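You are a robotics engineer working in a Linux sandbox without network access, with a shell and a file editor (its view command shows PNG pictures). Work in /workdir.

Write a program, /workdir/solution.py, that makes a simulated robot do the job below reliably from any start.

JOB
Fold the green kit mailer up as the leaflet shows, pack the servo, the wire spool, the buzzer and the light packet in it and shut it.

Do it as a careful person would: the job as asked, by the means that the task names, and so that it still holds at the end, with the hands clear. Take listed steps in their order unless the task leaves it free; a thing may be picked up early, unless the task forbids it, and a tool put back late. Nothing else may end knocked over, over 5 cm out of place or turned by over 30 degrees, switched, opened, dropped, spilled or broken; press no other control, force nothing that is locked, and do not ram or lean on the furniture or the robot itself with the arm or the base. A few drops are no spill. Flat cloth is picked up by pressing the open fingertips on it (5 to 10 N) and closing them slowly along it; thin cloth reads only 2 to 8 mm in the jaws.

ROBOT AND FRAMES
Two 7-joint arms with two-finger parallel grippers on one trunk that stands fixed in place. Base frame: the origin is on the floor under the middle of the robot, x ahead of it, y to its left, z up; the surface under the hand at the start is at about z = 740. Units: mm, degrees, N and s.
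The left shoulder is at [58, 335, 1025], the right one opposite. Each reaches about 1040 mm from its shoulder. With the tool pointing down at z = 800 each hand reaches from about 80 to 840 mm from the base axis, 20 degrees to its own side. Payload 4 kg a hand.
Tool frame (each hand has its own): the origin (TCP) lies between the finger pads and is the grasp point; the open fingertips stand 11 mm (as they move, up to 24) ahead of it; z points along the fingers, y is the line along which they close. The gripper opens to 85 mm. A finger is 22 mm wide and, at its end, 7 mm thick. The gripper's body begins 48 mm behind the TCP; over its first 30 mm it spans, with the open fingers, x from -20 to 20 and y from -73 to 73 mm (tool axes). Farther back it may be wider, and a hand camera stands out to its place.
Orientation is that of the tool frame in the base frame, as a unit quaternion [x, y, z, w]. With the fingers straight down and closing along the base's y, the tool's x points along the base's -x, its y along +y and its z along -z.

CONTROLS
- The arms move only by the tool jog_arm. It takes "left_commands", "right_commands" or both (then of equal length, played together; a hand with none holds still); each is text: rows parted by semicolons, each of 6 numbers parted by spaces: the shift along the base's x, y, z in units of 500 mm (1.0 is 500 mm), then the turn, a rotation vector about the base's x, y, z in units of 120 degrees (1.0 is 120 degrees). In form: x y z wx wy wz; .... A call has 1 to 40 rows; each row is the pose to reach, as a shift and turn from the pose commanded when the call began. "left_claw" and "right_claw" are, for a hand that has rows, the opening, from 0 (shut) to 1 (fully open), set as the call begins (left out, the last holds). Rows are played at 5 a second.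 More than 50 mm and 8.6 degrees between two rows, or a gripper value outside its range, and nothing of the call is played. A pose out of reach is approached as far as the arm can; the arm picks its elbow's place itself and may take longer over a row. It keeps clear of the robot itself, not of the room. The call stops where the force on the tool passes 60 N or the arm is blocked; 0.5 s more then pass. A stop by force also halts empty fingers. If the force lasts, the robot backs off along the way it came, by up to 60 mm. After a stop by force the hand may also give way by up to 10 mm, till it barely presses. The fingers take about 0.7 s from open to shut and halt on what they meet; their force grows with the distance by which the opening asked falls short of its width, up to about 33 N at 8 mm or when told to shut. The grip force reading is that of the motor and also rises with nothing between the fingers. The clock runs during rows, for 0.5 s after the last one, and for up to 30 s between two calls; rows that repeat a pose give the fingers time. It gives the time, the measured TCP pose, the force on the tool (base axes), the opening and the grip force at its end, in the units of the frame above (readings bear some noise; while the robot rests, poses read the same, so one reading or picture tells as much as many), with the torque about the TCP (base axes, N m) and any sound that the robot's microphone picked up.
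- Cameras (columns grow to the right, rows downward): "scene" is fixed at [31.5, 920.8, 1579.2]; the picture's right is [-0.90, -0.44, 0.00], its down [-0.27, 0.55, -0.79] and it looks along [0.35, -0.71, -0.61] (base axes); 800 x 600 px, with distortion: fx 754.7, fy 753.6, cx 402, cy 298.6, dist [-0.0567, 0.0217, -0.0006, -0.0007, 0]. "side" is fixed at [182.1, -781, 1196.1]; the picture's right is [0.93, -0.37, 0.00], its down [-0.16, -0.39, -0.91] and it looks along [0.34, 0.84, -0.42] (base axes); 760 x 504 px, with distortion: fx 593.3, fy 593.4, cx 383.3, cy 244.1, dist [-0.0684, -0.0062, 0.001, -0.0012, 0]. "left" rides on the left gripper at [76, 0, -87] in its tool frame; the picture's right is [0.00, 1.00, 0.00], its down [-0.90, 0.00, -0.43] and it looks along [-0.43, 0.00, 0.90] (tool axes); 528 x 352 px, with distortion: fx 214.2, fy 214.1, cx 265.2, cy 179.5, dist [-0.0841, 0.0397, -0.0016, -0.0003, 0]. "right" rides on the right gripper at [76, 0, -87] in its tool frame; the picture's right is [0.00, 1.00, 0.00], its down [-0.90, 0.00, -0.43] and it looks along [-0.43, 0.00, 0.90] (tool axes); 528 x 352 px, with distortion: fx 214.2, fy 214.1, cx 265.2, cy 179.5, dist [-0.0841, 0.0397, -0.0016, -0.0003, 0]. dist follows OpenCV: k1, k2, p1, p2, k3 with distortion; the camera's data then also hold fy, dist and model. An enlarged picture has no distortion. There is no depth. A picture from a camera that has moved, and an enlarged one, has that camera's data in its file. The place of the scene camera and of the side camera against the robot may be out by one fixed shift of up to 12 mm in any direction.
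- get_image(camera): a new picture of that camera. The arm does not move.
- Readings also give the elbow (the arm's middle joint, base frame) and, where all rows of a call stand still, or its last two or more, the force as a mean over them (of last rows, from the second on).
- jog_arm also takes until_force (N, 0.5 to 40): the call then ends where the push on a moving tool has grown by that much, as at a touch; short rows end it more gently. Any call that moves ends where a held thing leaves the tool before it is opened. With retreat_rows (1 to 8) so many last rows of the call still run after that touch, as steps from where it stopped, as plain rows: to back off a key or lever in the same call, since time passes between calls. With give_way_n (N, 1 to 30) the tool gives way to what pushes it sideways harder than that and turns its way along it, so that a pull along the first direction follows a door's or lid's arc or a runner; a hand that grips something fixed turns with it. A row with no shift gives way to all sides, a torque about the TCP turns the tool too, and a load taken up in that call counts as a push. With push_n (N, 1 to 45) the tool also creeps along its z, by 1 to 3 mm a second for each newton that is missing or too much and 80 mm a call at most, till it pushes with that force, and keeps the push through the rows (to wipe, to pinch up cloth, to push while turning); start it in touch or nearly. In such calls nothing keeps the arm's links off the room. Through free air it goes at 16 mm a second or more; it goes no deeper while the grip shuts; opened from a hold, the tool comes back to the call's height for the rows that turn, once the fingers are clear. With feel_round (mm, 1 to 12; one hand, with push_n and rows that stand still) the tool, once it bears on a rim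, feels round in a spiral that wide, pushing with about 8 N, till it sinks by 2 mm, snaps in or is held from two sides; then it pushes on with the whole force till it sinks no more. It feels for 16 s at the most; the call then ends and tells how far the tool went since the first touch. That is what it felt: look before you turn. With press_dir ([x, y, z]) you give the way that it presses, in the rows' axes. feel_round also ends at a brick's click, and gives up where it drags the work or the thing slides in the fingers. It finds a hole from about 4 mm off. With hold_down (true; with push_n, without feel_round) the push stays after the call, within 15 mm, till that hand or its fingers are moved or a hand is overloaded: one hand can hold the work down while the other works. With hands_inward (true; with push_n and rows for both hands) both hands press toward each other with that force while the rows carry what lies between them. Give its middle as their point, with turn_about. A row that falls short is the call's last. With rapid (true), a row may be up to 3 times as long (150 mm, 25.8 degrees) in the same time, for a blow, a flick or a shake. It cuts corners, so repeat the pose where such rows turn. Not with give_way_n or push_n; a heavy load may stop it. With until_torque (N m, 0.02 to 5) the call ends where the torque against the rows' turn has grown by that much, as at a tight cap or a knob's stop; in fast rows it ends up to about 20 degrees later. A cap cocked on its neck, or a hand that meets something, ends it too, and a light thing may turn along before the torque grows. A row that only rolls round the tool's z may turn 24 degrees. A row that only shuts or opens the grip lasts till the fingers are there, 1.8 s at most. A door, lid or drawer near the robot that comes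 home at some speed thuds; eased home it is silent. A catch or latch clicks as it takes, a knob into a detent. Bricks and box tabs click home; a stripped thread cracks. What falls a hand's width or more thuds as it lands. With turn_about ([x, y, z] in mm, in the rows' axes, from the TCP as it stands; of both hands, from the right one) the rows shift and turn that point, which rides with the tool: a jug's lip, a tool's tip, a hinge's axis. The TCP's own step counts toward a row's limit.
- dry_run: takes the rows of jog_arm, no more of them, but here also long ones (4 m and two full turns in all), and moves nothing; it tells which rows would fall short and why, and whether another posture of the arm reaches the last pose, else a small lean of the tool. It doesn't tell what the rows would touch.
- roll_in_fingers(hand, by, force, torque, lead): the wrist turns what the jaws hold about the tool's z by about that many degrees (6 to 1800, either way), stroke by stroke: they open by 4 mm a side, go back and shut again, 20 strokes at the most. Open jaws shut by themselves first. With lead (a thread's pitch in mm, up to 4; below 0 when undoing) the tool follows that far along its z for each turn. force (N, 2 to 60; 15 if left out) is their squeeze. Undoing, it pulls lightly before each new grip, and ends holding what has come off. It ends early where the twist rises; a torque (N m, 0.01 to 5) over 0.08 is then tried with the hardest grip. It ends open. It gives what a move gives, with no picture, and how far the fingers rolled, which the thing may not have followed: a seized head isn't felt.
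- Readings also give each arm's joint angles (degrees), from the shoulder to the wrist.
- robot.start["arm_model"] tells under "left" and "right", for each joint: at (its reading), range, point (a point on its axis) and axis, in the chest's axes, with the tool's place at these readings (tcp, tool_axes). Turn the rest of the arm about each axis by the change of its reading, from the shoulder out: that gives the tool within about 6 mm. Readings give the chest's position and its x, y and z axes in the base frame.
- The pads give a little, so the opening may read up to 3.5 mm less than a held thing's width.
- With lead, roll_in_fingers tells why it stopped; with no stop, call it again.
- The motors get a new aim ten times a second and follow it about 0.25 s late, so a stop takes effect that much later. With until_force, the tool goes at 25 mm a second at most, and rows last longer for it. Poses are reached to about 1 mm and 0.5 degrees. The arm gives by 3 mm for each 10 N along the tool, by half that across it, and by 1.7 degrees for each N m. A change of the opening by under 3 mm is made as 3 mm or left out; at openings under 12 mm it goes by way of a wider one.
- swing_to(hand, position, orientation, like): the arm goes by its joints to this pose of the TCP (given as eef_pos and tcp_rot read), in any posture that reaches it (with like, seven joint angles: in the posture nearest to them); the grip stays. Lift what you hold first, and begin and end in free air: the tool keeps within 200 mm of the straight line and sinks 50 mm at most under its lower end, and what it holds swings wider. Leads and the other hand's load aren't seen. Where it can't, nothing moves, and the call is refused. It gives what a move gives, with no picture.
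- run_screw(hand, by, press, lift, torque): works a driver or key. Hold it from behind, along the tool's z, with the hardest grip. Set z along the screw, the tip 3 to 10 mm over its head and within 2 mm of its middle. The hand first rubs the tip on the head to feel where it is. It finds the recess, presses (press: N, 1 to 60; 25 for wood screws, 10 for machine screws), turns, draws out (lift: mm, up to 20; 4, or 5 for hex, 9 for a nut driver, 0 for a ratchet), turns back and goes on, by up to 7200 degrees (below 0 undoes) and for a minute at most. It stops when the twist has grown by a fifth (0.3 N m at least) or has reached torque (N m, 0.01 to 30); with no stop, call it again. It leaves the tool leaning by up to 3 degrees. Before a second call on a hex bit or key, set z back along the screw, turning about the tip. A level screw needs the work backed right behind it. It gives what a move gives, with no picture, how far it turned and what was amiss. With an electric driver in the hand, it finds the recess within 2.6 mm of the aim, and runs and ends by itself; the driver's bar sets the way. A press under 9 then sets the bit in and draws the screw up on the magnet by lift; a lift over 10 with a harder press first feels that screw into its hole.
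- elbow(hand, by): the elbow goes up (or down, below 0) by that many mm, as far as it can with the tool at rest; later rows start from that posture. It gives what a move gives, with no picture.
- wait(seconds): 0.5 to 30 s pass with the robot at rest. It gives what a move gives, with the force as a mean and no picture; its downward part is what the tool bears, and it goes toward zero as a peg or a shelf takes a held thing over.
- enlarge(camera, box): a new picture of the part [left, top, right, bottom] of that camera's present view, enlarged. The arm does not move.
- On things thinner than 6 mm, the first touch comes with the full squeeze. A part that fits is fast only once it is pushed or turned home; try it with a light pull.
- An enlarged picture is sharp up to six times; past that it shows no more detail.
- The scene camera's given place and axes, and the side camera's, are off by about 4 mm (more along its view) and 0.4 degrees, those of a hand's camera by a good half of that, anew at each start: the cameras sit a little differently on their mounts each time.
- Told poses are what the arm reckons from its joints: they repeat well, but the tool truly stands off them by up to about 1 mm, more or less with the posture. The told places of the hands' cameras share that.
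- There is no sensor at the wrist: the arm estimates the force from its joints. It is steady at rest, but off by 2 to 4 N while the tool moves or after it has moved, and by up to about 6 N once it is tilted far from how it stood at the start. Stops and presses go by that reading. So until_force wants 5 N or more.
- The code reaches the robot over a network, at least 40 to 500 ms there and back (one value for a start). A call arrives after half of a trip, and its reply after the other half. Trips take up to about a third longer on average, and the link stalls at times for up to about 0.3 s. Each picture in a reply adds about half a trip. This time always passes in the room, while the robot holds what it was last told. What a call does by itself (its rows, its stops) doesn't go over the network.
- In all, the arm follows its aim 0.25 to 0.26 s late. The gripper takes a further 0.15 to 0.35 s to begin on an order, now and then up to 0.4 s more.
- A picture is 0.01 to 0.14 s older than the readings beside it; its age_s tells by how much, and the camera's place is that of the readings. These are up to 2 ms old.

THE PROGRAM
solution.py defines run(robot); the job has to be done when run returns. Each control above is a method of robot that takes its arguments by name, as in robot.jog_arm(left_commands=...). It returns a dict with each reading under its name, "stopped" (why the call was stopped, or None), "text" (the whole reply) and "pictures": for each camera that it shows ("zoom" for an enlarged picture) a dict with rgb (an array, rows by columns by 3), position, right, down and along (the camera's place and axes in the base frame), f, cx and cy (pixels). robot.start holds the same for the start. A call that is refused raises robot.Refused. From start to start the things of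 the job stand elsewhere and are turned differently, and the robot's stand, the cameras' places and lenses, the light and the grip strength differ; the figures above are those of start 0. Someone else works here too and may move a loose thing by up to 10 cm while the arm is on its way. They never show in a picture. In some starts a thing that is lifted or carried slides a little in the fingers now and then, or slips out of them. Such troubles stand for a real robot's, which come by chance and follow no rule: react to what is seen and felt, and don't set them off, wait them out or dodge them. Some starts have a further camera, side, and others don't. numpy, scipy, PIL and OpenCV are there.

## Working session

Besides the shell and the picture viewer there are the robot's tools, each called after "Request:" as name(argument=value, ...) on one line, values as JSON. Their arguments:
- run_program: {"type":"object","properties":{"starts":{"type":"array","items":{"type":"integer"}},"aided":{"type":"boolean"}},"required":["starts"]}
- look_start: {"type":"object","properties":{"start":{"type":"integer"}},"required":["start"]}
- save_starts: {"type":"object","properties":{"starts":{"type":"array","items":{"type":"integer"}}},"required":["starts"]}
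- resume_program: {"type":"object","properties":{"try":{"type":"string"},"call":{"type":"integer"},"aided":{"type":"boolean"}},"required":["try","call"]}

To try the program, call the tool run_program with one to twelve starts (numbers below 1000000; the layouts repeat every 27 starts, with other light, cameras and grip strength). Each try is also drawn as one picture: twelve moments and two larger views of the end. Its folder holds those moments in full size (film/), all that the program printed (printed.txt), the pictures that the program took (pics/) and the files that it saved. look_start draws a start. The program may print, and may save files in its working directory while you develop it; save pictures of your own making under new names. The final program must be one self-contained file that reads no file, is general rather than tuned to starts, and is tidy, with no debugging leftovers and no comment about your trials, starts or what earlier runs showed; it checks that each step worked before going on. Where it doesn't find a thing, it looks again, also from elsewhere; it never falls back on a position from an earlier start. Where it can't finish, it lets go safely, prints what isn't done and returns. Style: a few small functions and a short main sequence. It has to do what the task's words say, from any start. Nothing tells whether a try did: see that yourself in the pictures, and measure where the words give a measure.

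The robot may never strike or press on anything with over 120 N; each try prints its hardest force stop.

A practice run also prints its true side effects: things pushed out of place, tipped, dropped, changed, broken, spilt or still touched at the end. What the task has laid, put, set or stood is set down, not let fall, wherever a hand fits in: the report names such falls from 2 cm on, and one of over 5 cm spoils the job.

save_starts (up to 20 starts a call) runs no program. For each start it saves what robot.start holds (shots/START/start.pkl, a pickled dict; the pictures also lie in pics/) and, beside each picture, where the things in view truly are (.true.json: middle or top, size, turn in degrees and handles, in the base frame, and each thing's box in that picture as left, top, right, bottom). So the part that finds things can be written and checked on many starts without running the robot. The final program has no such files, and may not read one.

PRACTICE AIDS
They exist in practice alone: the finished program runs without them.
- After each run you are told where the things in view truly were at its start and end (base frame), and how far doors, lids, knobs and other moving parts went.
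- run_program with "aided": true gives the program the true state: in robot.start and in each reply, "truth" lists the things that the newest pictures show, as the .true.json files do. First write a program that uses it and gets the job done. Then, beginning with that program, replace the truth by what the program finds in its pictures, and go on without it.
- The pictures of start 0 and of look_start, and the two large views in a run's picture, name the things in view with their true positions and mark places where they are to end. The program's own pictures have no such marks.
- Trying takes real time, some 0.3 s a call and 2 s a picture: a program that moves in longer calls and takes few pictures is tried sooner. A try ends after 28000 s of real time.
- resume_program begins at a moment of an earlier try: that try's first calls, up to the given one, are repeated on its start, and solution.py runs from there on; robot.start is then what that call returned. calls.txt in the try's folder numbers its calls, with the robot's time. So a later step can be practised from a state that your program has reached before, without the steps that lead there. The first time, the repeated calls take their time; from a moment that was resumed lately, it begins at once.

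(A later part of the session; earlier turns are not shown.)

Request:
run_program(starts=[3,5,1,0,6,8,11,12,13,14], aided=true)

```text
start 3: the program ran to its end; ended at 1029 s after 419 calls; force stops 0; side effects: none; picture: runs/067_start3/film.png
truly, at the start (base frame, mm): green kit mailer middle [353.0, -69.0, 741.0], turned -78.0 degrees; servo middle [443.0, 199.0, 749.0], turned 46.0 degrees; green kit mailer inside top [357.0, -68.0, 743.0], turned -78.0 degrees; wire spool middle [573.0, 167.0, 750.0], turned -162.0 degrees; buzzer middle [468.0, -345.0, 748.0], turned -88.0 degrees; light packet middle [287.0, -415.0, 749.0], turned 111.0 degrees; green kit mailer left back ear middle [412.0, 67.0, 741.0], turned to 0.0 degrees (shut 90.0, open 0.0); green kit mailer left lid wing middle [500.0, 76.0, 741.0], turned to 0.0 degrees (shut 90.0, open 0.0); green kit mailer right inner wall middle [395.0, -263.0, 741.0], turned to 0.0 degrees (shut 90.0, open 0.0); green kit mailer right wall top middle [388.0, -230.0, 741.0], turned to 0.0 degrees (shut 90.0, open 0.0); green kit mailer left wall top middle [318.0, 92.0, 741.0], turned to 0.0 degrees (shut 90.0, open 0.0); green kit mailer left outer wall middle [325.0, 58.0, 741.0], turned to -0.0 degrees (shut 90.0, open 0.0); green kit mailer left inner wall middle [310.0, 126.0, 741.0], turned to 0.0 degrees (shut 90.0, open 0.0); green kit mailer right back ear middle [463.0, -167.0, 741.0], turned to 0.0 degrees (shut 90.0, open 0.0); green kit mailer back wall middle [439.0, -50.0, 741.0], turned to -0.0 degrees (shut 90.0, open 0.0); green kit mailer lid middle [523.0, -32.0, 741.0], turned to -0.0 degrees (shut 90.0, open 0.0)
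truly, at the end (base frame, mm): green kit mailer middle [455.0, -9.0, 741.0], turned -89.0 degrees; servo middle [481.0, -43.0, 752.0], turned -91.0 degrees; green kit mailer inside top [459.0, -9.0, 743.0], turned -89.0 degrees; wire spool middle [483.0, 20.0, 753.0], turned -161.0 degrees; buzzer middle [432.0, 37.0, 751.0], turned -83.0 degrees; light packet middle [432.0, -32.0, 752.0], turned 90.0 degrees; green kit mailer left wall top middle [454.0, 86.0, 804.0], turned to 91.4 degrees (shut 90.0, open 0.0); green kit mailer right wall top middle [456.0, -104.0, 805.0], turned to 85.4 degrees (shut 90.0, open 0.0); green kit mailer left outer wall middle [453.0, 89.0, 773.0], turned to 89.6 degrees (shut 90.0, open 0.0); green kit mailer right outer wall middle [456.0, -108.0, 773.0], turned to 89.6 degrees (shut 90.0, open 0.0); green kit mailer left front ear middle [422.0, 86.0, 772.0], turned to 89.5 degrees (shut 90.0, open 0.0); green kit mailer left inner wall middle [454.0, 82.0, 773.0], turned to 88.0 degrees (shut 90.0, open 0.0); green kit mailer left lid wing middle [455.0, 77.0, 779.0], turned to 91.2 degrees (shut 90.0, open 0.0); green kit mailer right front ear middle [424.0, -105.0, 772.0], turned to 89.5 degrees (shut 90.0, open 0.0); green kit mailer right inner wall middle [456.0, -101.0, 774.0], turned to 93.9 degrees (shut 90.0, open 0.0); green kit mailer left back ear middle [484.0, 86.0, 771.0], turned to 89.5 degrees (shut 90.0, open 0.0)
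truly, parts that move: green kit mailer left back ear turns from 90 (shut) to 0 (open) degrees: 0 at the start, -66.7 to 144.4 on the way, 89.5 at the end; green kit mailer left lid wing turns from 90 (shut) to 0 (open) degrees: 0 at the start, 0 to 158.1 on the way, 91.2 at the end; green kit mailer right inner wall turns from 90 (shut) to 0 (open) degrees: 0 at the start, 0 to 111.1 on the way, 93.9 at the end; green kit mailer right wall top turns from 90 (shut) to 0 (open) degrees: 0 at the start, -0.4 to 91.7 on the way, 85.4 at the end; green kit mailer left wall top turns from 90 (shut) to 0 (open) degrees: 0 at the start, -0.6 to 99.5 on the way, 91.4 at the end; green kit mailer left outer wall turns from 90 (shut) to 0 (open) degrees: -0 at the start, -0.1 to 90.4 on the way, 89.6 at the end; green kit mailer left inner wall turns from 90 (shut) to 0 (open) degrees: 0 at the start, 0 to 109.5 on the way, 88 at the end; green kit mailer right back ear turns from 90 (shut) to 0 (open) degrees: 0 at the start, -66.7 to 142.9 on the way, 89.5 at the end
Trouble: forced at squeezed
The mailer is folded, packed and shut.

start 5: the program ran to its end; ended at 912 s after 393 calls; force stops 0; side effects: none; picture: runs/067_start5/film.png
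truly, at the start (base frame, mm): green kit mailer middle [406.0, 92.0, 741.0], turned -73.0 degrees; servo middle [579.0, 380.0, 749.0], turned -178.0 degrees; green kit mailer inside top [409.0, 93.0, 743.0], turned -73.0 degrees; wire spool middle [644.0, 305.0, 750.0], turned 148.0 degrees; buzzer middle [618.0, -76.0, 748.0], turned 148.0 degrees; light packet middle [495.0, -228.0, 749.0], turned -58.0 degrees; green kit mailer right inner wall middle [464.0, -98.0, 741.0], turned to 0.0 degrees (shut 90.0, open 0.0); green kit mailer right wall top middle [454.0, -66.0, 741.0], turned to 0.0 degrees (shut 90.0, open 0.0); green kit mailer right outer wall middle [443.0, -32.0, 741.0], turned to -0.0 degrees (shut 90.0, open 0.0); green kit mailer right back ear middle [523.0, 3.0, 741.0], turned to 0.0 degrees (shut 90.0, open 0.0); green kit mailer right front ear middle [358.0, -48.0, 741.0], turned to -0.0 degrees (shut 90.0, open 0.0); green kit mailer right lid wing middle [605.0, 38.0, 741.0], turned to 0.0 degrees (shut 90.0, open 0.0); green kit mailer left lid wing middle [541.0, 249.0, 741.0], turned to 0.0 degrees (shut 90.0, open 0.0); green kit mailer left back ear middle [453.0, 232.0, 741.0], turned to 0.0 degrees (shut 90.0, open 0.0); green kit mailer left inner wall middle [348.0, 283.0, 741.0], turned to 0.0 degrees (shut 90.0, open 0.0); green kit mailer left wall top middle [357.0, 250.0, 741.0], turned to 0.0 degrees (shut 90.0, open 0.0)
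truly, at the end (base frame, mm): green kit mailer middle [448.0, -13.0, 741.0], turned -90.0 degrees; servo middle [479.0, -48.0, 752.0], turned 94.0 degrees; green kit mailer inside top [452.0, -13.0, 743.0], turned -90.0 degrees; wire spool middle [475.0, 15.0, 753.0], turned 147.0 degrees; buzzer middle [423.0, 33.0, 751.0], turned 151.0 degrees; light packet middle [422.0, -35.0, 752.0], turned 89.0 degrees; green kit mailer right wall top middle [449.0, -108.0, 805.0], turned to 79.6 degrees (shut 90.0, open 0.0); green kit mailer left wall top middle [447.0, 82.0, 804.0], turned to 94.7 degrees (shut 90.0, open 0.0); green kit mailer right outer wall middle [449.0, -111.0, 773.0], turned to 89.6 degrees (shut 90.0, open 0.0); green kit mailer left outer wall middle [447.0, 86.0, 773.0], turned to 89.6 degrees (shut 90.0, open 0.0); green kit mailer right inner wall middle [449.0, -104.0, 775.0], turned to 99.6 degrees (shut 90.0, open 0.0); green kit mailer left front ear middle [415.0, 82.0, 772.0], turned to 89.5 degrees (shut 90.0, open 0.0); green kit mailer right front ear middle [417.0, -108.0, 772.0], turned to 89.5 degrees (shut 90.0, open 0.0); green kit mailer right lid wing middle [449.0, -100.0, 779.0], turned to 90.8 degrees (shut 90.0, open 0.0); green kit mailer right back ear middle [479.0, -108.0, 771.0], turned to 89.5 degrees (shut 90.0, open 0.0); green kit mailer left inner wall middle [447.0, 78.0, 773.0], turned to 84.7 degrees (shut 90.0, open 0.0)
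truly, parts that move: green kit mailer right inner wall turns from 90 (shut) to 0 (open) degrees: 0 at the start, 0 to 110.7 on the way, 99.6 at the end; green kit mailer right wall top turns from 90 (shut) to 0 (open) degrees: 0 at the start, -0.2 to 80.8 on the way, 79.6 at the end; green kit mailer right outer wall turns from 90 (shut) to 0 (open) degrees: -0 at the start, -0.1 to 90.5 on the way, 89.6 at the end; green kit mailer right back ear turns from 90 (shut) to 0 (open) degrees: 0 at the start, -68.6 to 142.8 on the way, 89.5 at the end; green kit mailer right front ear turns from 90 (shut) to 0 (open) degrees: -0 at the start, -45.1 to 144.7 on the way, 89.5 at the end; green kit mailer right lid wing turns from 90 (shut) to 0 (open) degrees: 0 at the start, -0.2 to 157.4 on the way, 90.8 at the end; green kit mailer left lid wing turns from 90 (shut) to 0 (open) degrees: 0 at the start, 0 to 158.8 on the way, 91.2 at the end; green kit mailer left back ear turns from 90 (shut) to 0 (open) degrees: 0 at the start, -68.6 to 143.8 on the way, 89.5 at the end
Trouble: forced at squeezed
The mailer is folded, packed and shut.

start 1: the program ran to its end; ended at 1012 s after 443 calls; force stops 0; side effects: none; picture: runs/067_start1/film.png
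truly, at the start (base frame, mm): green kit mailer middle [321.0, -24.0, 741.0], turned -64.0 degrees; servo middle [312.0, 317.0, 749.0], turned 172.0 degrees; green kit mailer inside top [325.0, -22.0, 743.0], turned -64.0 degrees; wire spool middle [492.0, 276.0, 750.0], turned -35.0 degrees; buzzer middle [459.0, -379.0, 748.0], turned -138.0 degrees; light packet middle [334.0, -411.0, 749.0], turned 178.0 degrees; green kit mailer tuck flap middle [553.0, 87.0, 741.0], turned to -0.0 degrees (shut 90.0, open 0.0); green kit mailer lid middle [479.0, 51.0, 741.0], turned to -0.0 degrees (shut 90.0, open 0.0); green kit mailer left lid wing middle [431.0, 151.0, 741.0], turned to 0.0 degrees (shut 90.0, open 0.0); green kit mailer right inner wall middle [407.0, -204.0, 741.0], turned to 0.0 degrees (shut 90.0, open 0.0); green kit mailer right wall top middle [393.0, -173.0, 741.0], turned to 0.0 degrees (shut 90.0, open 0.0); green kit mailer right lid wing middle [527.0, -48.0, 741.0], turned to 0.0 degrees (shut 90.0, open 0.0); green kit mailer back wall middle [401.0, 14.0, 741.0], turned to -0.0 degrees (shut 90.0, open 0.0); green kit mailer left back ear middle [348.0, 121.0, 741.0], turned to 0.0 degrees (shut 90.0, open 0.0); green kit mailer right outer wall middle [377.0, -141.0, 741.0], turned to -0.0 degrees (shut 90.0, open 0.0); leaflet middle [751.0, -74.0, 873.0], turned -96.0 degrees
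truly, at the end (base frame, mm): green kit mailer middle [438.0, -9.0, 741.0], turned -90.0 degrees; servo middle [468.0, -44.0, 752.0], turned 92.0 degrees; green kit mailer inside top [442.0, -9.0, 743.0], turned -90.0 degrees; wire spool middle [466.0, 19.0, 753.0], turned -34.0 degrees; buzzer middle [419.0, 37.0, 751.0], turned -137.0 degrees; light packet middle [416.0, -32.0, 752.0], turned -91.0 degrees; green kit mailer left wall top middle [439.0, 86.0, 804.0], turned to 93.4 degrees (shut 90.0, open 0.0); green kit mailer right wall top middle [438.0, -105.0, 805.0], turned to 83.1 degrees (shut 90.0, open 0.0); green kit mailer left outer wall middle [439.0, 89.0, 773.0], turned to 89.6 degrees (shut 90.0, open 0.0); green kit mailer right outer wall middle [438.0, -108.0, 773.0], turned to 89.6 degrees (shut 90.0, open 0.0); green kit mailer left front ear middle [407.0, 86.0, 772.0], turned to 89.5 degrees (shut 90.0, open 0.0); green kit mailer left inner wall middle [439.0, 82.0, 773.0], turned to 85.9 degrees (shut 90.0, open 0.0); green kit mailer left lid wing middle [440.0, 77.0, 779.0], turned to 90.9 degrees (shut 90.0, open 0.0); green kit mailer right front ear middle [406.0, -104.0, 772.0], turned to 89.5 degrees (shut 90.0, open 0.0); green kit mailer right inner wall middle [438.0, -101.0, 774.0], turned to 96.2 degrees (shut 90.0, open 0.0); green kit mailer right lid wing middle [439.0, -96.0, 779.0], turned to 89.8 degrees (shut 90.0, open 0.0)
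truly, parts that move: green kit mailer tuck flap turns from 90 (shut) to 0 (open) degrees: -0 at the start, -0.1 to 113.6 on the way, 88.3 at the end; green kit mailer lid turns from 90 (shut) to 0 (open) degrees: -0 at the start, -37.2 to 91.3 on the way, 91.3 at the end; green kit mailer left lid wing turns from 90 (shut) to 0 (open) degrees: 0 at the start, 0 to 157.7 on the way, 90.9 at the end; green kit mailer right inner wall turns from 90 (shut) to 0 (open) degrees: 0 at the start, 0 to 109.8 on the way, 96.2 at the end; green kit mailer right wall top turns from 90 (shut) to 0 (open) degrees: 0 at the start, -0.3 to 86.7 on the way, 83.1 at the end; green kit mailer right lid wing turns from 90 (shut) to 0 (open) degrees: 0 at the start, -0.9 to 156.6 on the way, 89.8 at the end; green kit mailer back wall turns from 90 (shut) to 0 (open) degrees: -0 at the start, -0 to 160.3 on the way, 91.1 at the end; green kit mailer left back ear turns from 90 (shut) to 0 (open) degrees: 0 at the start, -71 to 144.2 on the way, 90 at the end
Trouble: forced at overbent
Trouble: the mailer is not seen
The mailer is folded, packed and shut.

start 0: the program ran to its end; ended at 287 s after 127 calls; force stops 4, the hardest at 67 N; side effects: none; picture: runs/067_start0/film.png
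truly, at the start (base frame, mm): green kit mailer middle [407.0, 42.0, 741.0], turned -91.0 degrees; servo middle [498.0, 348.0, 749.0], turned 148.0 degrees; green kit mailer inside top [411.0, 42.0, 743.0], turned -91.0 degrees; wire spool middle [597.0, 232.0, 750.0], turned 51.0 degrees; buzzer middle [467.0, -369.0, 748.0], turned 72.0 degrees; light packet middle [706.0, -250.0, 749.0], turned -162.0 degrees; green kit mailer right back ear middle [492.0, -79.0, 741.0], turned to 0.0 degrees (shut 90.0, open 0.0); green kit mailer left back ear middle [496.0, 161.0, 741.0], turned to 0.0 degrees (shut 90.0, open 0.0); green kit mailer left inner wall middle [411.0, 242.0, 741.0], turned to 0.0 degrees (shut 90.0, open 0.0); green kit mailer right inner wall middle [404.0, -157.0, 741.0], turned to 0.0 degrees (shut 90.0, open 0.0); green kit mailer left lid wing middle [584.0, 150.0, 741.0], turned to 0.0 degrees (shut 90.0, open 0.0); green kit mailer right wall top middle [404.0, -122.0, 741.0], turned to 0.0 degrees (shut 90.0, open 0.0); green kit mailer right lid wing middle [580.0, -71.0, 741.0], turned to 0.0 degrees (shut 90.0, open 0.0); green kit mailer left wall top middle [410.0, 207.0, 741.0], turned to 0.0 degrees (shut 90.0, open 0.0); green kit mailer right outer wall middle [405.0, -88.0, 741.0], turned to -0.0 degrees (shut 90.0, open 0.0); green kit mailer left outer wall middle [410.0, 172.0, 741.0], turned to -0.0 degrees (shut 90.0, open 0.0)
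truly, at the end (base frame, mm): green kit mailer middle [349.0, 63.0, 766.0], turned -93.0 degrees; servo middle [498.0, 348.0, 749.0], turned 148.0 degrees; green kit mailer inside top [353.0, 63.0, 766.0], turned -93.0 degrees; wire spool middle [620.0, 355.0, 750.0], turned 51.0 degrees; buzzer middle [467.0, -369.0, 748.0], turned 72.0 degrees; light packet middle [706.0, -250.0, 749.0], turned -162.0 degrees; green kit mailer left front ear middle [306.0, 179.0, 825.0], turned to -44.3 degrees (shut 90.0, open 0.0); green kit mailer left inner wall middle [360.0, 262.0, 766.0], turned to -0.1 degrees (shut 90.0, open 0.0); green kit mailer left wall top middle [358.0, 228.0, 766.0], turned to 0.2 degrees (shut 90.0, open 0.0); green kit mailer left outer wall middle [356.0, 193.0, 766.0], turned to 0.0 degrees (shut 90.0, open 0.0); green kit mailer right inner wall middle [337.0, -136.0, 766.0], turned to -0.1 degrees (shut 90.0, open 0.0); green kit mailer right wall top middle [339.0, -101.0, 766.0], turned to 0.1 degrees (shut 90.0, open 0.0); green kit mailer front wall middle [315.0, 65.0, 817.0], turned to 97.6 degrees (shut 90.0, open 0.0); green kit mailer left back ear middle [436.0, 178.0, 742.0], turned to 0.7 degrees (shut 90.0, open 0.0); green kit mailer right front ear middle [293.0, -47.0, 825.0], turned to -44.3 degrees (shut 90.0, open 0.0); green kit mailer right outer wall middle [341.0, -67.0, 766.0], turned to 0.0 degrees (shut 90.0, open 0.0)
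truly, parts that move: green kit mailer right back ear turns from 90 (shut) to 0 (open) degrees: 0 at the start, 0 to 0.1 on the way, 0 at the end; green kit mailer left back ear turns from 90 (shut) to 0 (open) degrees: 0 at the start, 0 to 0.7 on the way, 0.7 at the end; green kit mailer left inner wall turns from 90 (shut) to 0 (open) degrees: 0 at the start, -0.1 to 0 on the way, -0.1 at the end; green kit mailer right inner wall turns from 90 (shut) to 0 (open) degrees: 0 at the start, -0.1 to 0 on the way, -0.1 at the end; green kit mailer left lid wing turns from 90 (shut) to 0 (open) degrees: 0 at the start, 0 to 0.1 on the way, 0.1 at the end; green kit mailer right wall top turns from 90 (shut) to 0 (open) degrees: 0 at the start, 0 to 0.6 on the way, 0.1 at the end; green kit mailer right lid wing turns from 90 (shut) to 0 (open) degrees: 0 at the start, -0.3 to 7.6 on the way, 0.8 at the end; green kit mailer left wall top turns from 90 (shut) to 0 (open) degrees: 0 at the start, 0 to 0.7 on the way, 0.2 at the end
Trouble: forced at 70
Trouble: the hand was stopped: stopped in row 3 (left hand): the force on the tool passed its limit at 67 N (the readings are from after the stop); the commanded pose is now the measured one
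Trouble: the hand was stopped: stopped in row 3 (left hand): the force on the tool passed its limit at 65 N (the readings are from after the stop); the commanded pose is now the measured one
Trouble: the mailer has moved
Trouble: the hand was stopped: stopped in row 6 (left hand): the force on the tool passed its limit at 60 N (the readings are from after the stop); the commanded pose is now the measured one
Trouble: the hand was stopped: stopped in row 6 (left hand): the force on the tool passed its limit at 60 N (the readings are from after the stop); the commanded pose is now the measured one
Not done: raise the back wall; centre the mailer; fold the right ears in; fold the left ears in; raise the left side; raise the right side; roll the right side in; roll the left side in; pack the servo; pack the wire spool; pack the buzzer; pack the light packet; bend the left wing; bend the right wing; bend the tuck flap; shut the lid

start 6: the program ran to its end; ended at 1040 s after 416 calls; force stops 0; side effects: none; picture: runs/067_start6/film.png
truly, at the start (base frame, mm): green kit mailer middle [449.0, 9.0, 741.0], turned -116.0 degrees; servo middle [594.0, 271.0, 749.0], turned -177.0 degrees; green kit mailer inside top [453.0, 8.0, 743.0], turned -116.0 degrees; wire spool middle [617.0, 391.0, 750.0], turned 46.0 degrees; buzzer middle [610.0, -266.0, 748.0], turned 90.0 degrees; light packet middle [374.0, -277.0, 749.0], turned -44.0 degrees; green kit mailer left inner wall middle [536.0, 188.0, 741.0], turned to 0.0 degrees (shut 90.0, open 0.0); green kit mailer right lid wing middle [558.0, -166.0, 741.0], turned to 0.0 degrees (shut 90.0, open 0.0); green kit mailer right back ear middle [475.0, -136.0, 741.0], turned to 0.0 degrees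 (shut 90.0, open 0.0); green kit mailer left wall top middle [522.0, 158.0, 741.0], turned to 0.0 degrees (shut 90.0, open 0.0); green kit mailer left outer wall middle [506.0, 126.0, 741.0], turned to -0.0 degrees (shut 90.0, open 0.0); green kit mailer left front ear middle [424.0, 155.0, 741.0], turned to -0.0 degrees (shut 90.0, open 0.0); green kit mailer right inner wall middle [362.0, -170.0, 741.0], turned to 0.0 degrees (shut 90.0, open 0.0); green kit mailer right wall top middle [377.0, -139.0, 741.0], turned to 0.0 degrees (shut 90.0, open 0.0); green kit mailer lid middle [606.0, -67.0, 741.0], turned to -0.0 degrees (shut 90.0, open 0.0); green kit mailer right outer wall middle [393.0, -108.0, 741.0], turned to -0.0 degrees (shut 90.0, open 0.0)
truly, at the end (base frame, mm): green kit mailer middle [447.0, -13.0, 741.0], turned -90.0 degrees; servo middle [477.0, -46.0, 752.0], turned 90.0 degrees; green kit mailer inside top [451.0, -13.0, 743.0], turned -90.0 degrees; wire spool middle [476.0, 17.0, 753.0], turned 45.0 degrees; buzzer middle [427.0, 34.0, 751.0], turned 92.0 degrees; light packet middle [424.0, -35.0, 752.0], turned 89.0 degrees; green kit mailer right wall top middle [447.0, -108.0, 805.0], turned to 86.5 degrees (shut 90.0, open 0.0); green kit mailer left wall top middle [448.0, 82.0, 804.0], turned to 94.7 degrees (shut 90.0, open 0.0); green kit mailer right outer wall middle [447.0, -111.0, 773.0], turned to 89.6 degrees (shut 90.0, open 0.0); green kit mailer left outer wall middle [448.0, 86.0, 773.0], turned to 89.6 degrees (shut 90.0, open 0.0); green kit mailer right inner wall middle [447.0, -104.0, 774.0], turned to 92.8 degrees (shut 90.0, open 0.0); green kit mailer left front ear middle [416.0, 83.0, 772.0], turned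 to 89.5 degrees (shut 90.0, open 0.0); green kit mailer right front ear middle [415.0, -108.0, 772.0], turned to 89.5 degrees (shut 90.0, open 0.0); green kit mailer right back ear middle [478.0, -108.0, 771.0], turned to 89.5 degrees (shut 90.0, open 0.0); green kit mailer right lid wing middle [448.0, -99.0, 779.0], turned to 92.4 degrees (shut 90.0, open 0.0); green kit mailer left inner wall middle [448.0, 79.0, 773.0], turned to 84.7 degrees (shut 90.0, open 0.0)
truly, parts that move: green kit mailer left inner wall turns from 90 (shut) to 0 (open) degrees: 0 at the start, 0 to 95.8 on the way, 84.7 at the end; green kit mailer right lid wing turns from 90 (shut) to 0 (open) degrees: 0 at the start, -0.8 to 160.3 on the way, 92.4 at the end; green kit mailer right back ear turns from 90 (shut) to 0 (open) degrees: 0 at the start, -68.5 to 143.7 on the way, 89.5 at the end; green kit mailer left wall top turns from 90 (shut) to 0 (open) degrees: 0 at the start, -0.6 to 99.4 on the way, 94.7 at the end; green kit mailer left outer wall turns from 90 (shut) to 0 (open) degrees: -0 at the start, -0.1 to 90.4 on the way, 89.6 at the end; green kit mailer left front ear turns from 90 (shut) to 0 (open) degrees: -0 at the start, -51.1 to 143.8 on the way, 89.5 at the end; green kit mailer right inner wall turns from 90 (shut) to 0 (open) degrees: 0 at the start, 0 to 110 on the way, 92.8 at the end; green kit mailer right wall top turns from 90 (shut) to 0 (open) degrees: 0 at the start, -0.3 to 91.4 on the way, 86.5 at the end
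Trouble: forced at 133
Trouble: the mailer has moved
Trouble: forced at topped
The mailer is folded, packed and shut.

start 8: the program ran to its end; ended at 1049 s after 444 calls; force stops 0; side effects: none; picture: runs/067_start8/film.png
truly, at the start (base frame, mm): green kit mailer middle [405.0, -1.0, 741.0], turned -67.0 degrees; servo middle [439.0, 254.0, 749.0], turned -139.0 degrees; green kit mailer inside top [409.0, 1.0, 743.0], turned -67.0 degrees; wire spool middle [591.0, 285.0, 750.0], turned -120.0 degrees; buzzer middle [670.0, -338.0, 748.0], turned -159.0 degrees; light packet middle [618.0, -181.0, 749.0], turned -6.0 degrees; green kit mailer left lid wing middle [523.0, 169.0, 741.0], turned to 0.0 degrees (shut 90.0, open 0.0); green kit mailer left back ear middle [438.0, 144.0, 741.0], turned to 0.0 degrees (shut 90.0, open 0.0); green kit mailer lid middle [566.0, 68.0, 741.0], turned to -0.0 degrees (shut 90.0, open 0.0); green kit mailer left wall top middle [340.0, 151.0, 741.0], turned to 0.0 degrees (shut 90.0, open 0.0); green kit mailer left outer wall middle [354.0, 119.0, 741.0], turned to -0.0 degrees (shut 90.0, open 0.0); green kit mailer back wall middle [486.0, 34.0, 741.0], turned to -0.0 degrees (shut 90.0, open 0.0); green kit mailer left inner wall middle [327.0, 182.0, 741.0], turned to 0.0 degrees (shut 90.0, open 0.0); green kit mailer tuck flap middle [642.0, 100.0, 741.0], turned to -0.0 degrees (shut 90.0, open 0.0); green kit mailer right inner wall middle [483.0, -184.0, 741.0], turned to 0.0 degrees (shut 90.0, open 0.0); green kit mailer right wall top middle [470.0, -152.0, 741.0], turned to 0.0 degrees (shut 90.0, open 0.0)
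truly, at the end (base frame, mm): green kit mailer middle [444.0, -8.0, 741.0], turned -93.0 degrees; servo middle [470.0, -43.0, 752.0], turned 87.0 degrees; green kit mailer inside top [448.0, -8.0, 743.0], turned -93.0 degrees; wire spool middle [473.0, 20.0, 753.0], turned -120.0 degrees; buzzer middle [422.0, 39.0, 751.0], turned -159.0 degrees; light packet middle [418.0, -28.0, 752.0], turned 85.0 degrees; green kit mailer right wall top middle [438.0, -103.0, 805.0], turned to 87.7 degrees (shut 90.0, open 0.0); green kit mailer left wall top middle [449.0, 87.0, 804.0], turned to 93.9 degrees (shut 90.0, open 0.0); green kit mailer right outer wall middle [438.0, -106.0, 773.0], turned to 89.6 degrees (shut 90.0, open 0.0); green kit mailer left outer wall middle [450.0, 90.0, 773.0], turned to 89.6 degrees (shut 90.0, open 0.0); green kit mailer right front ear middle [406.0, -101.0, 772.0], turned to 89.5 degrees (shut 90.0, open 0.0); green kit mailer right inner wall middle [438.0, -99.0, 774.0], turned to 91.7 degrees (shut 90.0, open 0.0); green kit mailer left front ear middle [418.0, 89.0, 772.0], turned to 89.5 degrees (shut 90.0, open 0.0); green kit mailer right lid wing middle [439.0, -94.0, 779.0], turned to 91.9 degrees (shut 90.0, open 0.0); green kit mailer left inner wall middle [449.0, 83.0, 773.0], turned to 85.4 degrees (shut 90.0, open 0.0); green kit mailer right back ear middle [469.0, -105.0, 771.0], turned to 89.5 degrees (shut 90.0, open 0.0)
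truly, parts that move: green kit mailer left lid wing turns from 90 (shut) to 0 (open) degrees: 0 at the start, 0 to 158.2 on the way, 92.3 at the end; green kit mailer left back ear turns from 90 (shut) to 0 (open) degrees: 0 at the start, -68.6 to 144.1 on the way, 89.7 at the end; green kit mailer lid turns from 90 (shut) to 0 (open) degrees: -0 at the start, -14.9 to 91.2 on the way, 91.2 at the end; green kit mailer left wall top turns from 90 (shut) to 0 (open) degrees: 0 at the start, -0.5 to 99.4 on the way, 93.9 at the end; green kit mailer left outer wall turns from 90 (shut) to 0 (open) degrees: -0 at the start, -0.1 to 90.4 on the way, 89.6 at the end; green kit mailer back wall turns from 90 (shut) to 0 (open) degrees: -0 at the start, -0 to 159.5 on the way, 91.2 at the end; green kit mailer left inner wall turns from 90 (shut) to 0 (open) degrees: 0 at the start, 0 to 100.3 on the way, 85.4 at the end; green kit mailer tuck flap turns from 90 (shut) to 0 (open) degrees: -0 at the start, -0.5 to 115.3 on the way, 88.4 at the end
Trouble: the fingers missed the light packet
Trouble: forced at swept
Trouble: forced at creased
The mailer is folded, packed and shut.

start 11: the program ran to its end; ended at 997 s after 409 calls; force stops 0; side effects: none; picture: runs/067_start11/film.png
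truly, at the start (base frame, mm): green kit mailer middle [489.0, 33.0, 741.0], turned -101.0 degrees; servo middle [632.0, 261.0, 749.0], turned -104.0 degrees; green kit mailer inside top [493.0, 33.0, 743.0], turned -101.0 degrees; wire spool middle [445.0, 339.0, 750.0], turned -16.0 degrees; buzzer middle [656.0, -347.0, 748.0], turned -4.0 degrees; light packet middle [583.0, -242.0, 749.0], turned -9.0 degrees; green kit mailer left inner wall middle [526.0, 229.0, 741.0], turned to 0.0 degrees (shut 90.0, open 0.0); green kit mailer left wall top middle [520.0, 195.0, 741.0], turned to 0.0 degrees (shut 90.0, open 0.0); green kit mailer left outer wall middle [513.0, 161.0, 741.0], turned to -0.0 degrees (shut 90.0, open 0.0); green kit mailer left back ear middle [597.0, 135.0, 741.0], turned to 0.0 degrees (shut 90.0, open 0.0); green kit mailer right back ear middle [553.0, -100.0, 741.0], turned to 0.0 degrees (shut 90.0, open 0.0); green kit mailer left front ear middle [426.0, 167.0, 741.0], turned to -0.0 degrees (shut 90.0, open 0.0); green kit mailer right wall top middle [459.0, -129.0, 741.0], turned to 0.0 degrees (shut 90.0, open 0.0); green kit mailer right inner wall middle [453.0, -162.0, 741.0], turned to 0.0 degrees (shut 90.0, open 0.0); green kit mailer right outer wall middle [466.0, -94.0, 741.0], turned to -0.0 degrees (shut 90.0, open 0.0); green kit mailer right lid wing middle [641.0, -107.0, 741.0], turned to 0.0 degrees (shut 90.0, open 0.0)
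truly, at the end (base frame, mm): green kit mailer middle [451.0, -55.0, 741.0], turned -108.0 degrees; servo middle [468.0, -95.0, 752.0], turned -110.0 degrees; green kit mailer inside top [455.0, -56.0, 743.0], turned -108.0 degrees; wire spool middle [487.0, -34.0, 753.0], turned -27.0 degrees; buzzer middle [443.0, -1.0, 751.0], turned -13.0 degrees; light packet middle [422.0, -68.0, 752.0], turned 71.0 degrees; green kit mailer right wall top middle [422.0, -145.0, 805.0], turned to 87.2 degrees (shut 90.0, open 0.0); green kit mailer left wall top middle [480.0, 36.0, 804.0], turned to 94.1 degrees (shut 90.0, open 0.0); green kit mailer right outer wall middle [421.0, -149.0, 773.0], turned to 89.6 degrees (shut 90.0, open 0.0); green kit mailer left outer wall middle [481.0, 39.0, 773.0], turned to 89.6 degrees (shut 90.0, open 0.0); green kit mailer left front ear middle [450.0, 46.0, 772.0], turned to 89.5 degrees (shut 90.0, open 0.0); green kit mailer right inner wall middle [423.0, -142.0, 774.0], turned to 92.2 degrees (shut 90.0, open 0.0); green kit mailer right front ear middle [392.0, -136.0, 772.0], turned to 89.5 degrees (shut 90.0, open 0.0); green kit mailer left inner wall middle [479.0, 32.0, 773.0], turned to 85.3 degrees (shut 90.0, open 0.0); green kit mailer right lid wing middle [426.0, -137.0, 779.0], turned to 92.1 degrees (shut 90.0, open 0.0); green kit mailer right back ear middle [452.0, -155.0, 771.0], turned to 89.5 degrees (shut 90.0, open 0.0)
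truly, parts that move: green kit mailer left inner wall turns from 90 (shut) to 0 (open) degrees: 0 at the start, 0 to 103.1 on the way, 85.3 at the end; green kit mailer left wall top turns from 90 (shut) to 0 (open) degrees: 0 at the start, -0.5 to 98.6 on the way, 94.1 at the end; green kit mailer left outer wall turns from 90 (shut) to 0 (open) degrees: -0 at the start, -0.1 to 90.4 on the way, 89.6 at the end; green kit mailer left back ear turns from 90 (shut) to 0 (open) degrees: 0 at the start, -67.9 to 145.9 on the way, 89.5 at the end; green kit mailer right back ear turns from 90 (shut) to 0 (open) degrees: 0 at the start, -67.9 to 144 on the way, 89.5 at the end; green kit mailer left front ear turns from 90 (shut) to 0 (open) degrees: -0 at the start, -50.8 to 146.5 on the way, 89.5 at the end; green kit mailer right wall top turns from 90 (shut) to 0 (open) degrees: 0 at the start, -0.2 to 87.8 on the way, 87.2 at the end; green kit mailer right inner wall turns from 90 (shut) to 0 (open) degrees: 0 at the start, 0 to 110 on the way, 92.2 at the end
Trouble: the light packet has moved
Trouble: forced at side
Trouble: the mailer has moved
Trouble: forced at swept
The mailer is folded, packed and shut.

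start 12: the program ran to its end; ended at 959 s after 429 calls; force stops 0; side effects: none; picture: runs/067_start12/film.png
truly, at the start (base frame, mm): green kit mailer middle [398.0, 58.0, 741.0], turned -103.0 degrees; servo middle [615.0, 233.0, 749.0], turned 99.0 degrees; green kit mailer inside top [402.0, 57.0, 743.0], turned -103.0 degrees; wire spool middle [707.0, 226.0, 750.0], turned -161.0 degrees; buzzer middle [545.0, -271.0, 748.0], turned -15.0 degrees; light packet middle [433.0, -435.0, 749.0], turned 167.0 degrees; green kit mailer right inner wall middle [355.0, -136.0, 741.0], turned to 0.0 degrees (shut 90.0, open 0.0); green kit mailer right back ear middle [456.0, -78.0, 741.0], turned to 0.0 degrees (shut 90.0, open 0.0); green kit mailer right lid wing middle [545.0, -87.0, 741.0], turned to 0.0 degrees (shut 90.0, open 0.0); green kit mailer left outer wall middle [426.0, 185.0, 741.0], turned to -0.0 degrees (shut 90.0, open 0.0); green kit mailer left wall top middle [434.0, 219.0, 741.0], turned to 0.0 degrees (shut 90.0, open 0.0); green kit mailer right wall top middle [362.0, -103.0, 741.0], turned to 0.0 degrees (shut 90.0, open 0.0); green kit mailer left inner wall middle [441.0, 253.0, 741.0], turned to 0.0 degrees (shut 90.0, open 0.0); green kit mailer left back ear middle [508.0, 157.0, 741.0], turned to 0.0 degrees (shut 90.0, open 0.0); green kit mailer left front ear middle [339.0, 194.0, 741.0], turned to -0.0 degrees (shut 90.0, open 0.0); green kit mailer right outer wall middle [370.0, -69.0, 741.0], turned to -0.0 degrees (shut 90.0, open 0.0)
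truly, at the end (base frame, mm): green kit mailer middle [458.0, -11.0, 741.0], turned -90.0 degrees; servo middle [486.0, -46.0, 752.0], turned 92.0 degrees; green kit mailer inside top [462.0, -11.0, 743.0], turned -90.0 degrees; wire spool middle [487.0, 18.0, 753.0], turned -162.0 degrees; buzzer middle [435.0, 35.0, 751.0], turned -45.0 degrees; light packet middle [432.0, -33.0, 752.0], turned -91.0 degrees; green kit mailer right wall top middle [458.0, -107.0, 805.0], turned to 89.0 degrees (shut 90.0, open 0.0); green kit mailer left wall top middle [458.0, 84.0, 804.0], turned to 94.3 degrees (shut 90.0, open 0.0); green kit mailer right outer wall middle [458.0, -110.0, 773.0], turned to 89.6 degrees (shut 90.0, open 0.0); green kit mailer left outer wall middle [458.0, 87.0, 773.0], turned to 89.6 degrees (shut 90.0, open 0.0); green kit mailer left front ear middle [426.0, 84.0, 772.0], turned to 89.5 degrees (shut 90.0, open 0.0); green kit mailer right inner wall middle [458.0, -103.0, 774.0], turned to 90.3 degrees (shut 90.0, open 0.0); green kit mailer right front ear middle [426.0, -107.0, 772.0], turned to 89.5 degrees (shut 90.0, open 0.0); green kit mailer right lid wing middle [459.0, -98.0, 779.0], turned to 91.7 degrees (shut 90.0, open 0.0); green kit mailer left inner wall middle [458.0, 80.0, 773.0], turned to 85.1 degrees (shut 90.0, open 0.0); green kit mailer left lid wing middle [459.0, 75.0, 779.0], turned to 90.9 degrees (shut 90.0, open 0.0)
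truly, parts that move: green kit mailer right inner wall turns from 90 (shut) to 0 (open) degrees: 0 at the start, 0 to 110.4 on the way, 90.3 at the end; green kit mailer right back ear turns from 90 (shut) to 0 (open) degrees: 0 at the start, -61 to 141.9 on the way, 89.5 at the end; green kit mailer right lid wing turns from 90 (shut) to 0 (open) degrees: 0 at the start, -0.1 to 160 on the way, 91.7 at the end; green kit mailer left outer wall turns from 90 (shut) to 0 (open) degrees: -0 at the start, -0.1 to 90.4 on the way, 89.6 at the end; green kit mailer left wall top turns from 90 (shut) to 0 (open) degrees: 0 at the start, -0.6 to 98.9 on the way, 94.3 at the end; green kit mailer right wall top turns from 90 (shut) to 0 (open) degrees: 0 at the start, -0.2 to 90.7 on the way, 89 at the end; green kit mailer left inner wall turns from 90 (shut) to 0 (open) degrees: 0 at the start, 0 to 108.1 on the way, 85.1 at the end; green kit mailer left back ear turns from 90 (shut) to 0 (open) degrees: 0 at the start, -61 to 141.7 on the way, 89.6 at the end
Trouble: the fingers missed the buzzer
Trouble: forced at overbent
Trouble: forced at shutting
The mailer is folded, packed and shut.

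start 13: the program ran to its end; ended at 1048 s after 433 calls; force stops 0; side effects: none; picture: runs/067_start13/film.png
truly, at the start (base frame, mm): green kit mailer middle [397.0, 135.0, 741.0], turned -55.0 degrees; servo middle [500.0, 412.0, 749.0], turned -111.0 degrees; green kit mailer inside top [400.0, 137.0, 743.0], turned -55.0 degrees; wire spool middle [376.0, 378.0, 750.0], turned 20.0 degrees; buzzer middle [496.0, -224.0, 748.0], turned -34.0 degrees; light packet middle [552.0, -138.0, 749.0], turned -62.0 degrees; green kit mailer right inner wall middle [512.0, -28.0, 741.0], turned to 0.0 degrees (shut 90.0, open 0.0); green kit mailer right wall top middle [492.0, 0.0, 741.0], turned to 0.0 degrees (shut 90.0, open 0.0); green kit mailer right outer wall middle [472.0, 28.0, 741.0], turned to -0.0 degrees (shut 90.0, open 0.0); leaflet middle [750.0, 27.0, 873.0], turned -96.0 degrees; green kit mailer right front ear middle [395.0, -13.0, 741.0], turned to -0.0 degrees (shut 90.0, open 0.0); green kit mailer right back ear middle [537.0, 87.0, 741.0], turned to 0.0 degrees (shut 90.0, open 0.0); green kit mailer left lid wing middle [476.0, 326.0, 741.0], turned to 0.0 degrees (shut 90.0, open 0.0); green kit mailer tuck flap middle [607.0, 283.0, 741.0], turned to -0.0 degrees (shut 90.0, open 0.0); green kit mailer lid middle [539.0, 235.0, 741.0], turned to -0.0 degrees (shut 90.0, open 0.0); green kit mailer left back ear middle [398.0, 283.0, 741.0], turned to 0.0 degrees (shut 90.0, open 0.0)
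truly, at the end (base frame, mm): green kit mailer middle [453.0, -14.0, 741.0], turned -90.0 degrees; servo middle [479.0, -48.0, 752.0], turned -89.0 degrees; green kit mailer inside top [457.0, -14.0, 743.0], turned -90.0 degrees; wire spool middle [481.0, 15.0, 753.0], turned -71.0 degrees; buzzer middle [432.0, 32.0, 751.0], turned -34.0 degrees; light packet middle [431.0, -36.0, 752.0], turned -91.0 degrees; green kit mailer right wall top middle [453.0, -109.0, 805.0], turned to 87.2 degrees (shut 90.0, open 0.0); green kit mailer left wall top middle [453.0, 82.0, 804.0], turned to 94.1 degrees (shut 90.0, open 0.0); green kit mailer right outer wall middle [453.0, -112.0, 773.0], turned to 89.6 degrees (shut 90.0, open 0.0); green kit mailer left outer wall middle [453.0, 85.0, 773.0], turned to 89.6 degrees (shut 90.0, open 0.0); green kit mailer right inner wall middle [453.0, -105.0, 774.0], turned to 92.2 degrees (shut 90.0, open 0.0); green kit mailer right front ear middle [421.0, -109.0, 772.0], turned to 89.5 degrees (shut 90.0, open 0.0); green kit mailer right lid wing middle [454.0, -100.0, 779.0], turned to 92.4 degrees (shut 90.0, open 0.0); green kit mailer left front ear middle [421.0, 82.0, 772.0], turned to 89.5 degrees (shut 90.0, open 0.0); green kit mailer right back ear middle [484.0, -109.0, 771.0], turned to 89.5 degrees (shut 90.0, open 0.0); green kit mailer left inner wall middle [453.0, 78.0, 773.0], turned to 85.2 degrees (shut 90.0, open 0.0)
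truly, parts that move: green kit mailer right inner wall turns from 90 (shut) to 0 (open) degrees: 0 at the start, 0 to 109.6 on the way, 92.2 at the end; green kit mailer right wall top turns from 90 (shut) to 0 (open) degrees: 0 at the start, -0.6 to 91.2 on the way, 87.2 at the end; green kit mailer right outer wall turns from 90 (shut) to 0 (open) degrees: -0 at the start, -0.1 to 90.4 on the way, 89.6 at the end; green kit mailer right front ear turns from 90 (shut) to 0 (open) degrees: -0 at the start, -55.1 to 144.3 on the way, 89.5 at the end; green kit mailer right back ear turns from 90 (shut) to 0 (open) degrees: 0 at the start, -68.3 to 145.5 on the way, 89.5 at the end; green kit mailer left lid wing turns from 90 (shut) to 0 (open) degrees: 0 at the start, 0 to 158.8 on the way, 91.3 at the end; green kit mailer tuck flap turns from 90 (shut) to 0 (open) degrees: -0 at the start, -0.1 to 115.3 on the way, 88.3 at the end; green kit mailer lid turns from 90 (shut) to 0 (open) degrees: -0 at the start, -12.3 to 91.3 on the way, 91.3 at the end
Trouble: forced at switched
Trouble: forced at squeezed
The mailer is folded, packed and shut.

start 14: the program ran to its end; ended at 1084 s after 439 calls; force stops 0; side effects: none; picture: runs/067_start14/film.png
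truly, at the start (base frame, mm): green kit mailer middle [409.0, -39.0, 741.0], turned -70.0 degrees; servo middle [549.0, 329.0, 749.0], turned 139.0 degrees; green kit mailer inside top [412.0, -38.0, 743.0], turned -70.0 degrees; wire spool middle [484.0, 199.0, 750.0], turned 64.0 degrees; buzzer middle [595.0, -292.0, 748.0], turned -168.0 degrees; light packet middle [345.0, -289.0, 749.0], turned 68.0 degrees; green kit mailer left lid wing middle [534.0, 125.0, 741.0], turned to 0.0 degrees (shut 90.0, open 0.0); green kit mailer left back ear middle [448.0, 103.0, 741.0], turned to 0.0 degrees (shut 90.0, open 0.0); green kit mailer right inner wall middle [478.0, -226.0, 741.0], turned to 0.0 degrees (shut 90.0, open 0.0); green kit mailer right wall top middle [466.0, -194.0, 741.0], turned to 0.0 degrees (shut 90.0, open 0.0); green kit mailer right outer wall middle [454.0, -161.0, 741.0], turned to -0.0 degrees (shut 90.0, open 0.0); green kit mailer lid middle [572.0, 21.0, 741.0], turned to -0.0 degrees (shut 90.0, open 0.0); green kit mailer right back ear middle [532.0, -122.0, 741.0], turned to 0.0 degrees (shut 90.0, open 0.0); green kit mailer tuck flap middle [650.0, 50.0, 741.0], turned to -0.0 degrees (shut 90.0, open 0.0); green kit mailer back wall middle [491.0, -9.0, 741.0], turned to -0.0 degrees (shut 90.0, open 0.0); green kit mailer left wall top middle [352.0, 115.0, 741.0], turned to 0.0 degrees (shut 90.0, open 0.0)
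truly, at the end (base frame, mm): green kit mailer middle [456.0, 0.0, 741.0], turned -88.0 degrees; servo middle [487.0, -32.0, 752.0], turned 95.0 degrees; green kit mailer inside top [460.0, 0.0, 743.0], turned -88.0 degrees; wire spool middle [482.0, 30.0, 753.0], turned 64.0 degrees; buzzer middle [431.0, 35.0, 751.0], turned -171.0 degrees; light packet middle [431.0, -30.0, 752.0], turned 92.0 degrees; green kit mailer left wall top middle [452.0, 95.0, 804.0], turned to 94.1 degrees (shut 90.0, open 0.0); green kit mailer right wall top middle [460.0, -95.0, 805.0], turned to 86.9 degrees (shut 90.0, open 0.0); green kit mailer left outer wall middle [452.0, 98.0, 773.0], turned to 89.6 degrees (shut 90.0, open 0.0); green kit mailer right outer wall middle [460.0, -99.0, 773.0], turned to 89.6 degrees (shut 90.0, open 0.0); green kit mailer left front ear middle [420.0, 93.0, 772.0], turned to 89.5 degrees (shut 90.0, open 0.0); green kit mailer left inner wall middle [452.0, 91.0, 773.0], turned to 85.2 degrees (shut 90.0, open 0.0); green kit mailer left lid wing middle [453.0, 86.0, 779.0], turned to 91.2 degrees (shut 90.0, open 0.0); green kit mailer right front ear middle [428.0, -97.0, 772.0], turned to 89.5 degrees (shut 90.0, open 0.0); green kit mailer right inner wall middle [460.0, -92.0, 774.0], turned to 92.4 degrees (shut 90.0, open 0.0); green kit mailer left back ear middle [483.0, 96.0, 771.0], turned to 89.5 degrees (shut 90.0, open 0.0)
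truly, parts that move: green kit mailer left lid wing turns from 90 (shut) to 0 (open) degrees: 0 at the start, 0 to 156.8 on the way, 91.2 at the end; green kit mailer left back ear turns from 90 (shut) to 0 (open) degrees: 0 at the start, -68.3 to 143.3 on the way, 89.5 at the end; green kit mailer right inner wall turns from 90 (shut) to 0 (open) degrees: 0 at the start, 0 to 101.5 on the way, 92.4 at the end; green kit mailer right wall top turns from 90 (shut) to 0 (open) degrees: 0 at the start, -0.2 to 90 on the way, 86.9 at the end; green kit mailer right outer wall turns from 90 (shut) to 0 (open) degrees: -0 at the start, -0.1 to 90.4 on the way, 89.6 at the end; green kit mailer lid turns from 90 (shut) to 0 (open) degrees: -0 at the start, -11.9 to 91.4 on the way, 91.3 at the end; green kit mailer right back ear turns from 90 (shut) to 0 (open) degrees: 0 at the start, -68.3 to 142.1 on the way, 89.5 at the end; green kit mailer tuck flap turns from 90 (shut) to 0 (open) degrees: -0 at the start, -0.3 to 115 on the way, 88.2 at the end
Trouble: forced at pried
Trouble: forced at swept
Trouble: forced at pressed
The mailer is folded, packed and shut.
```

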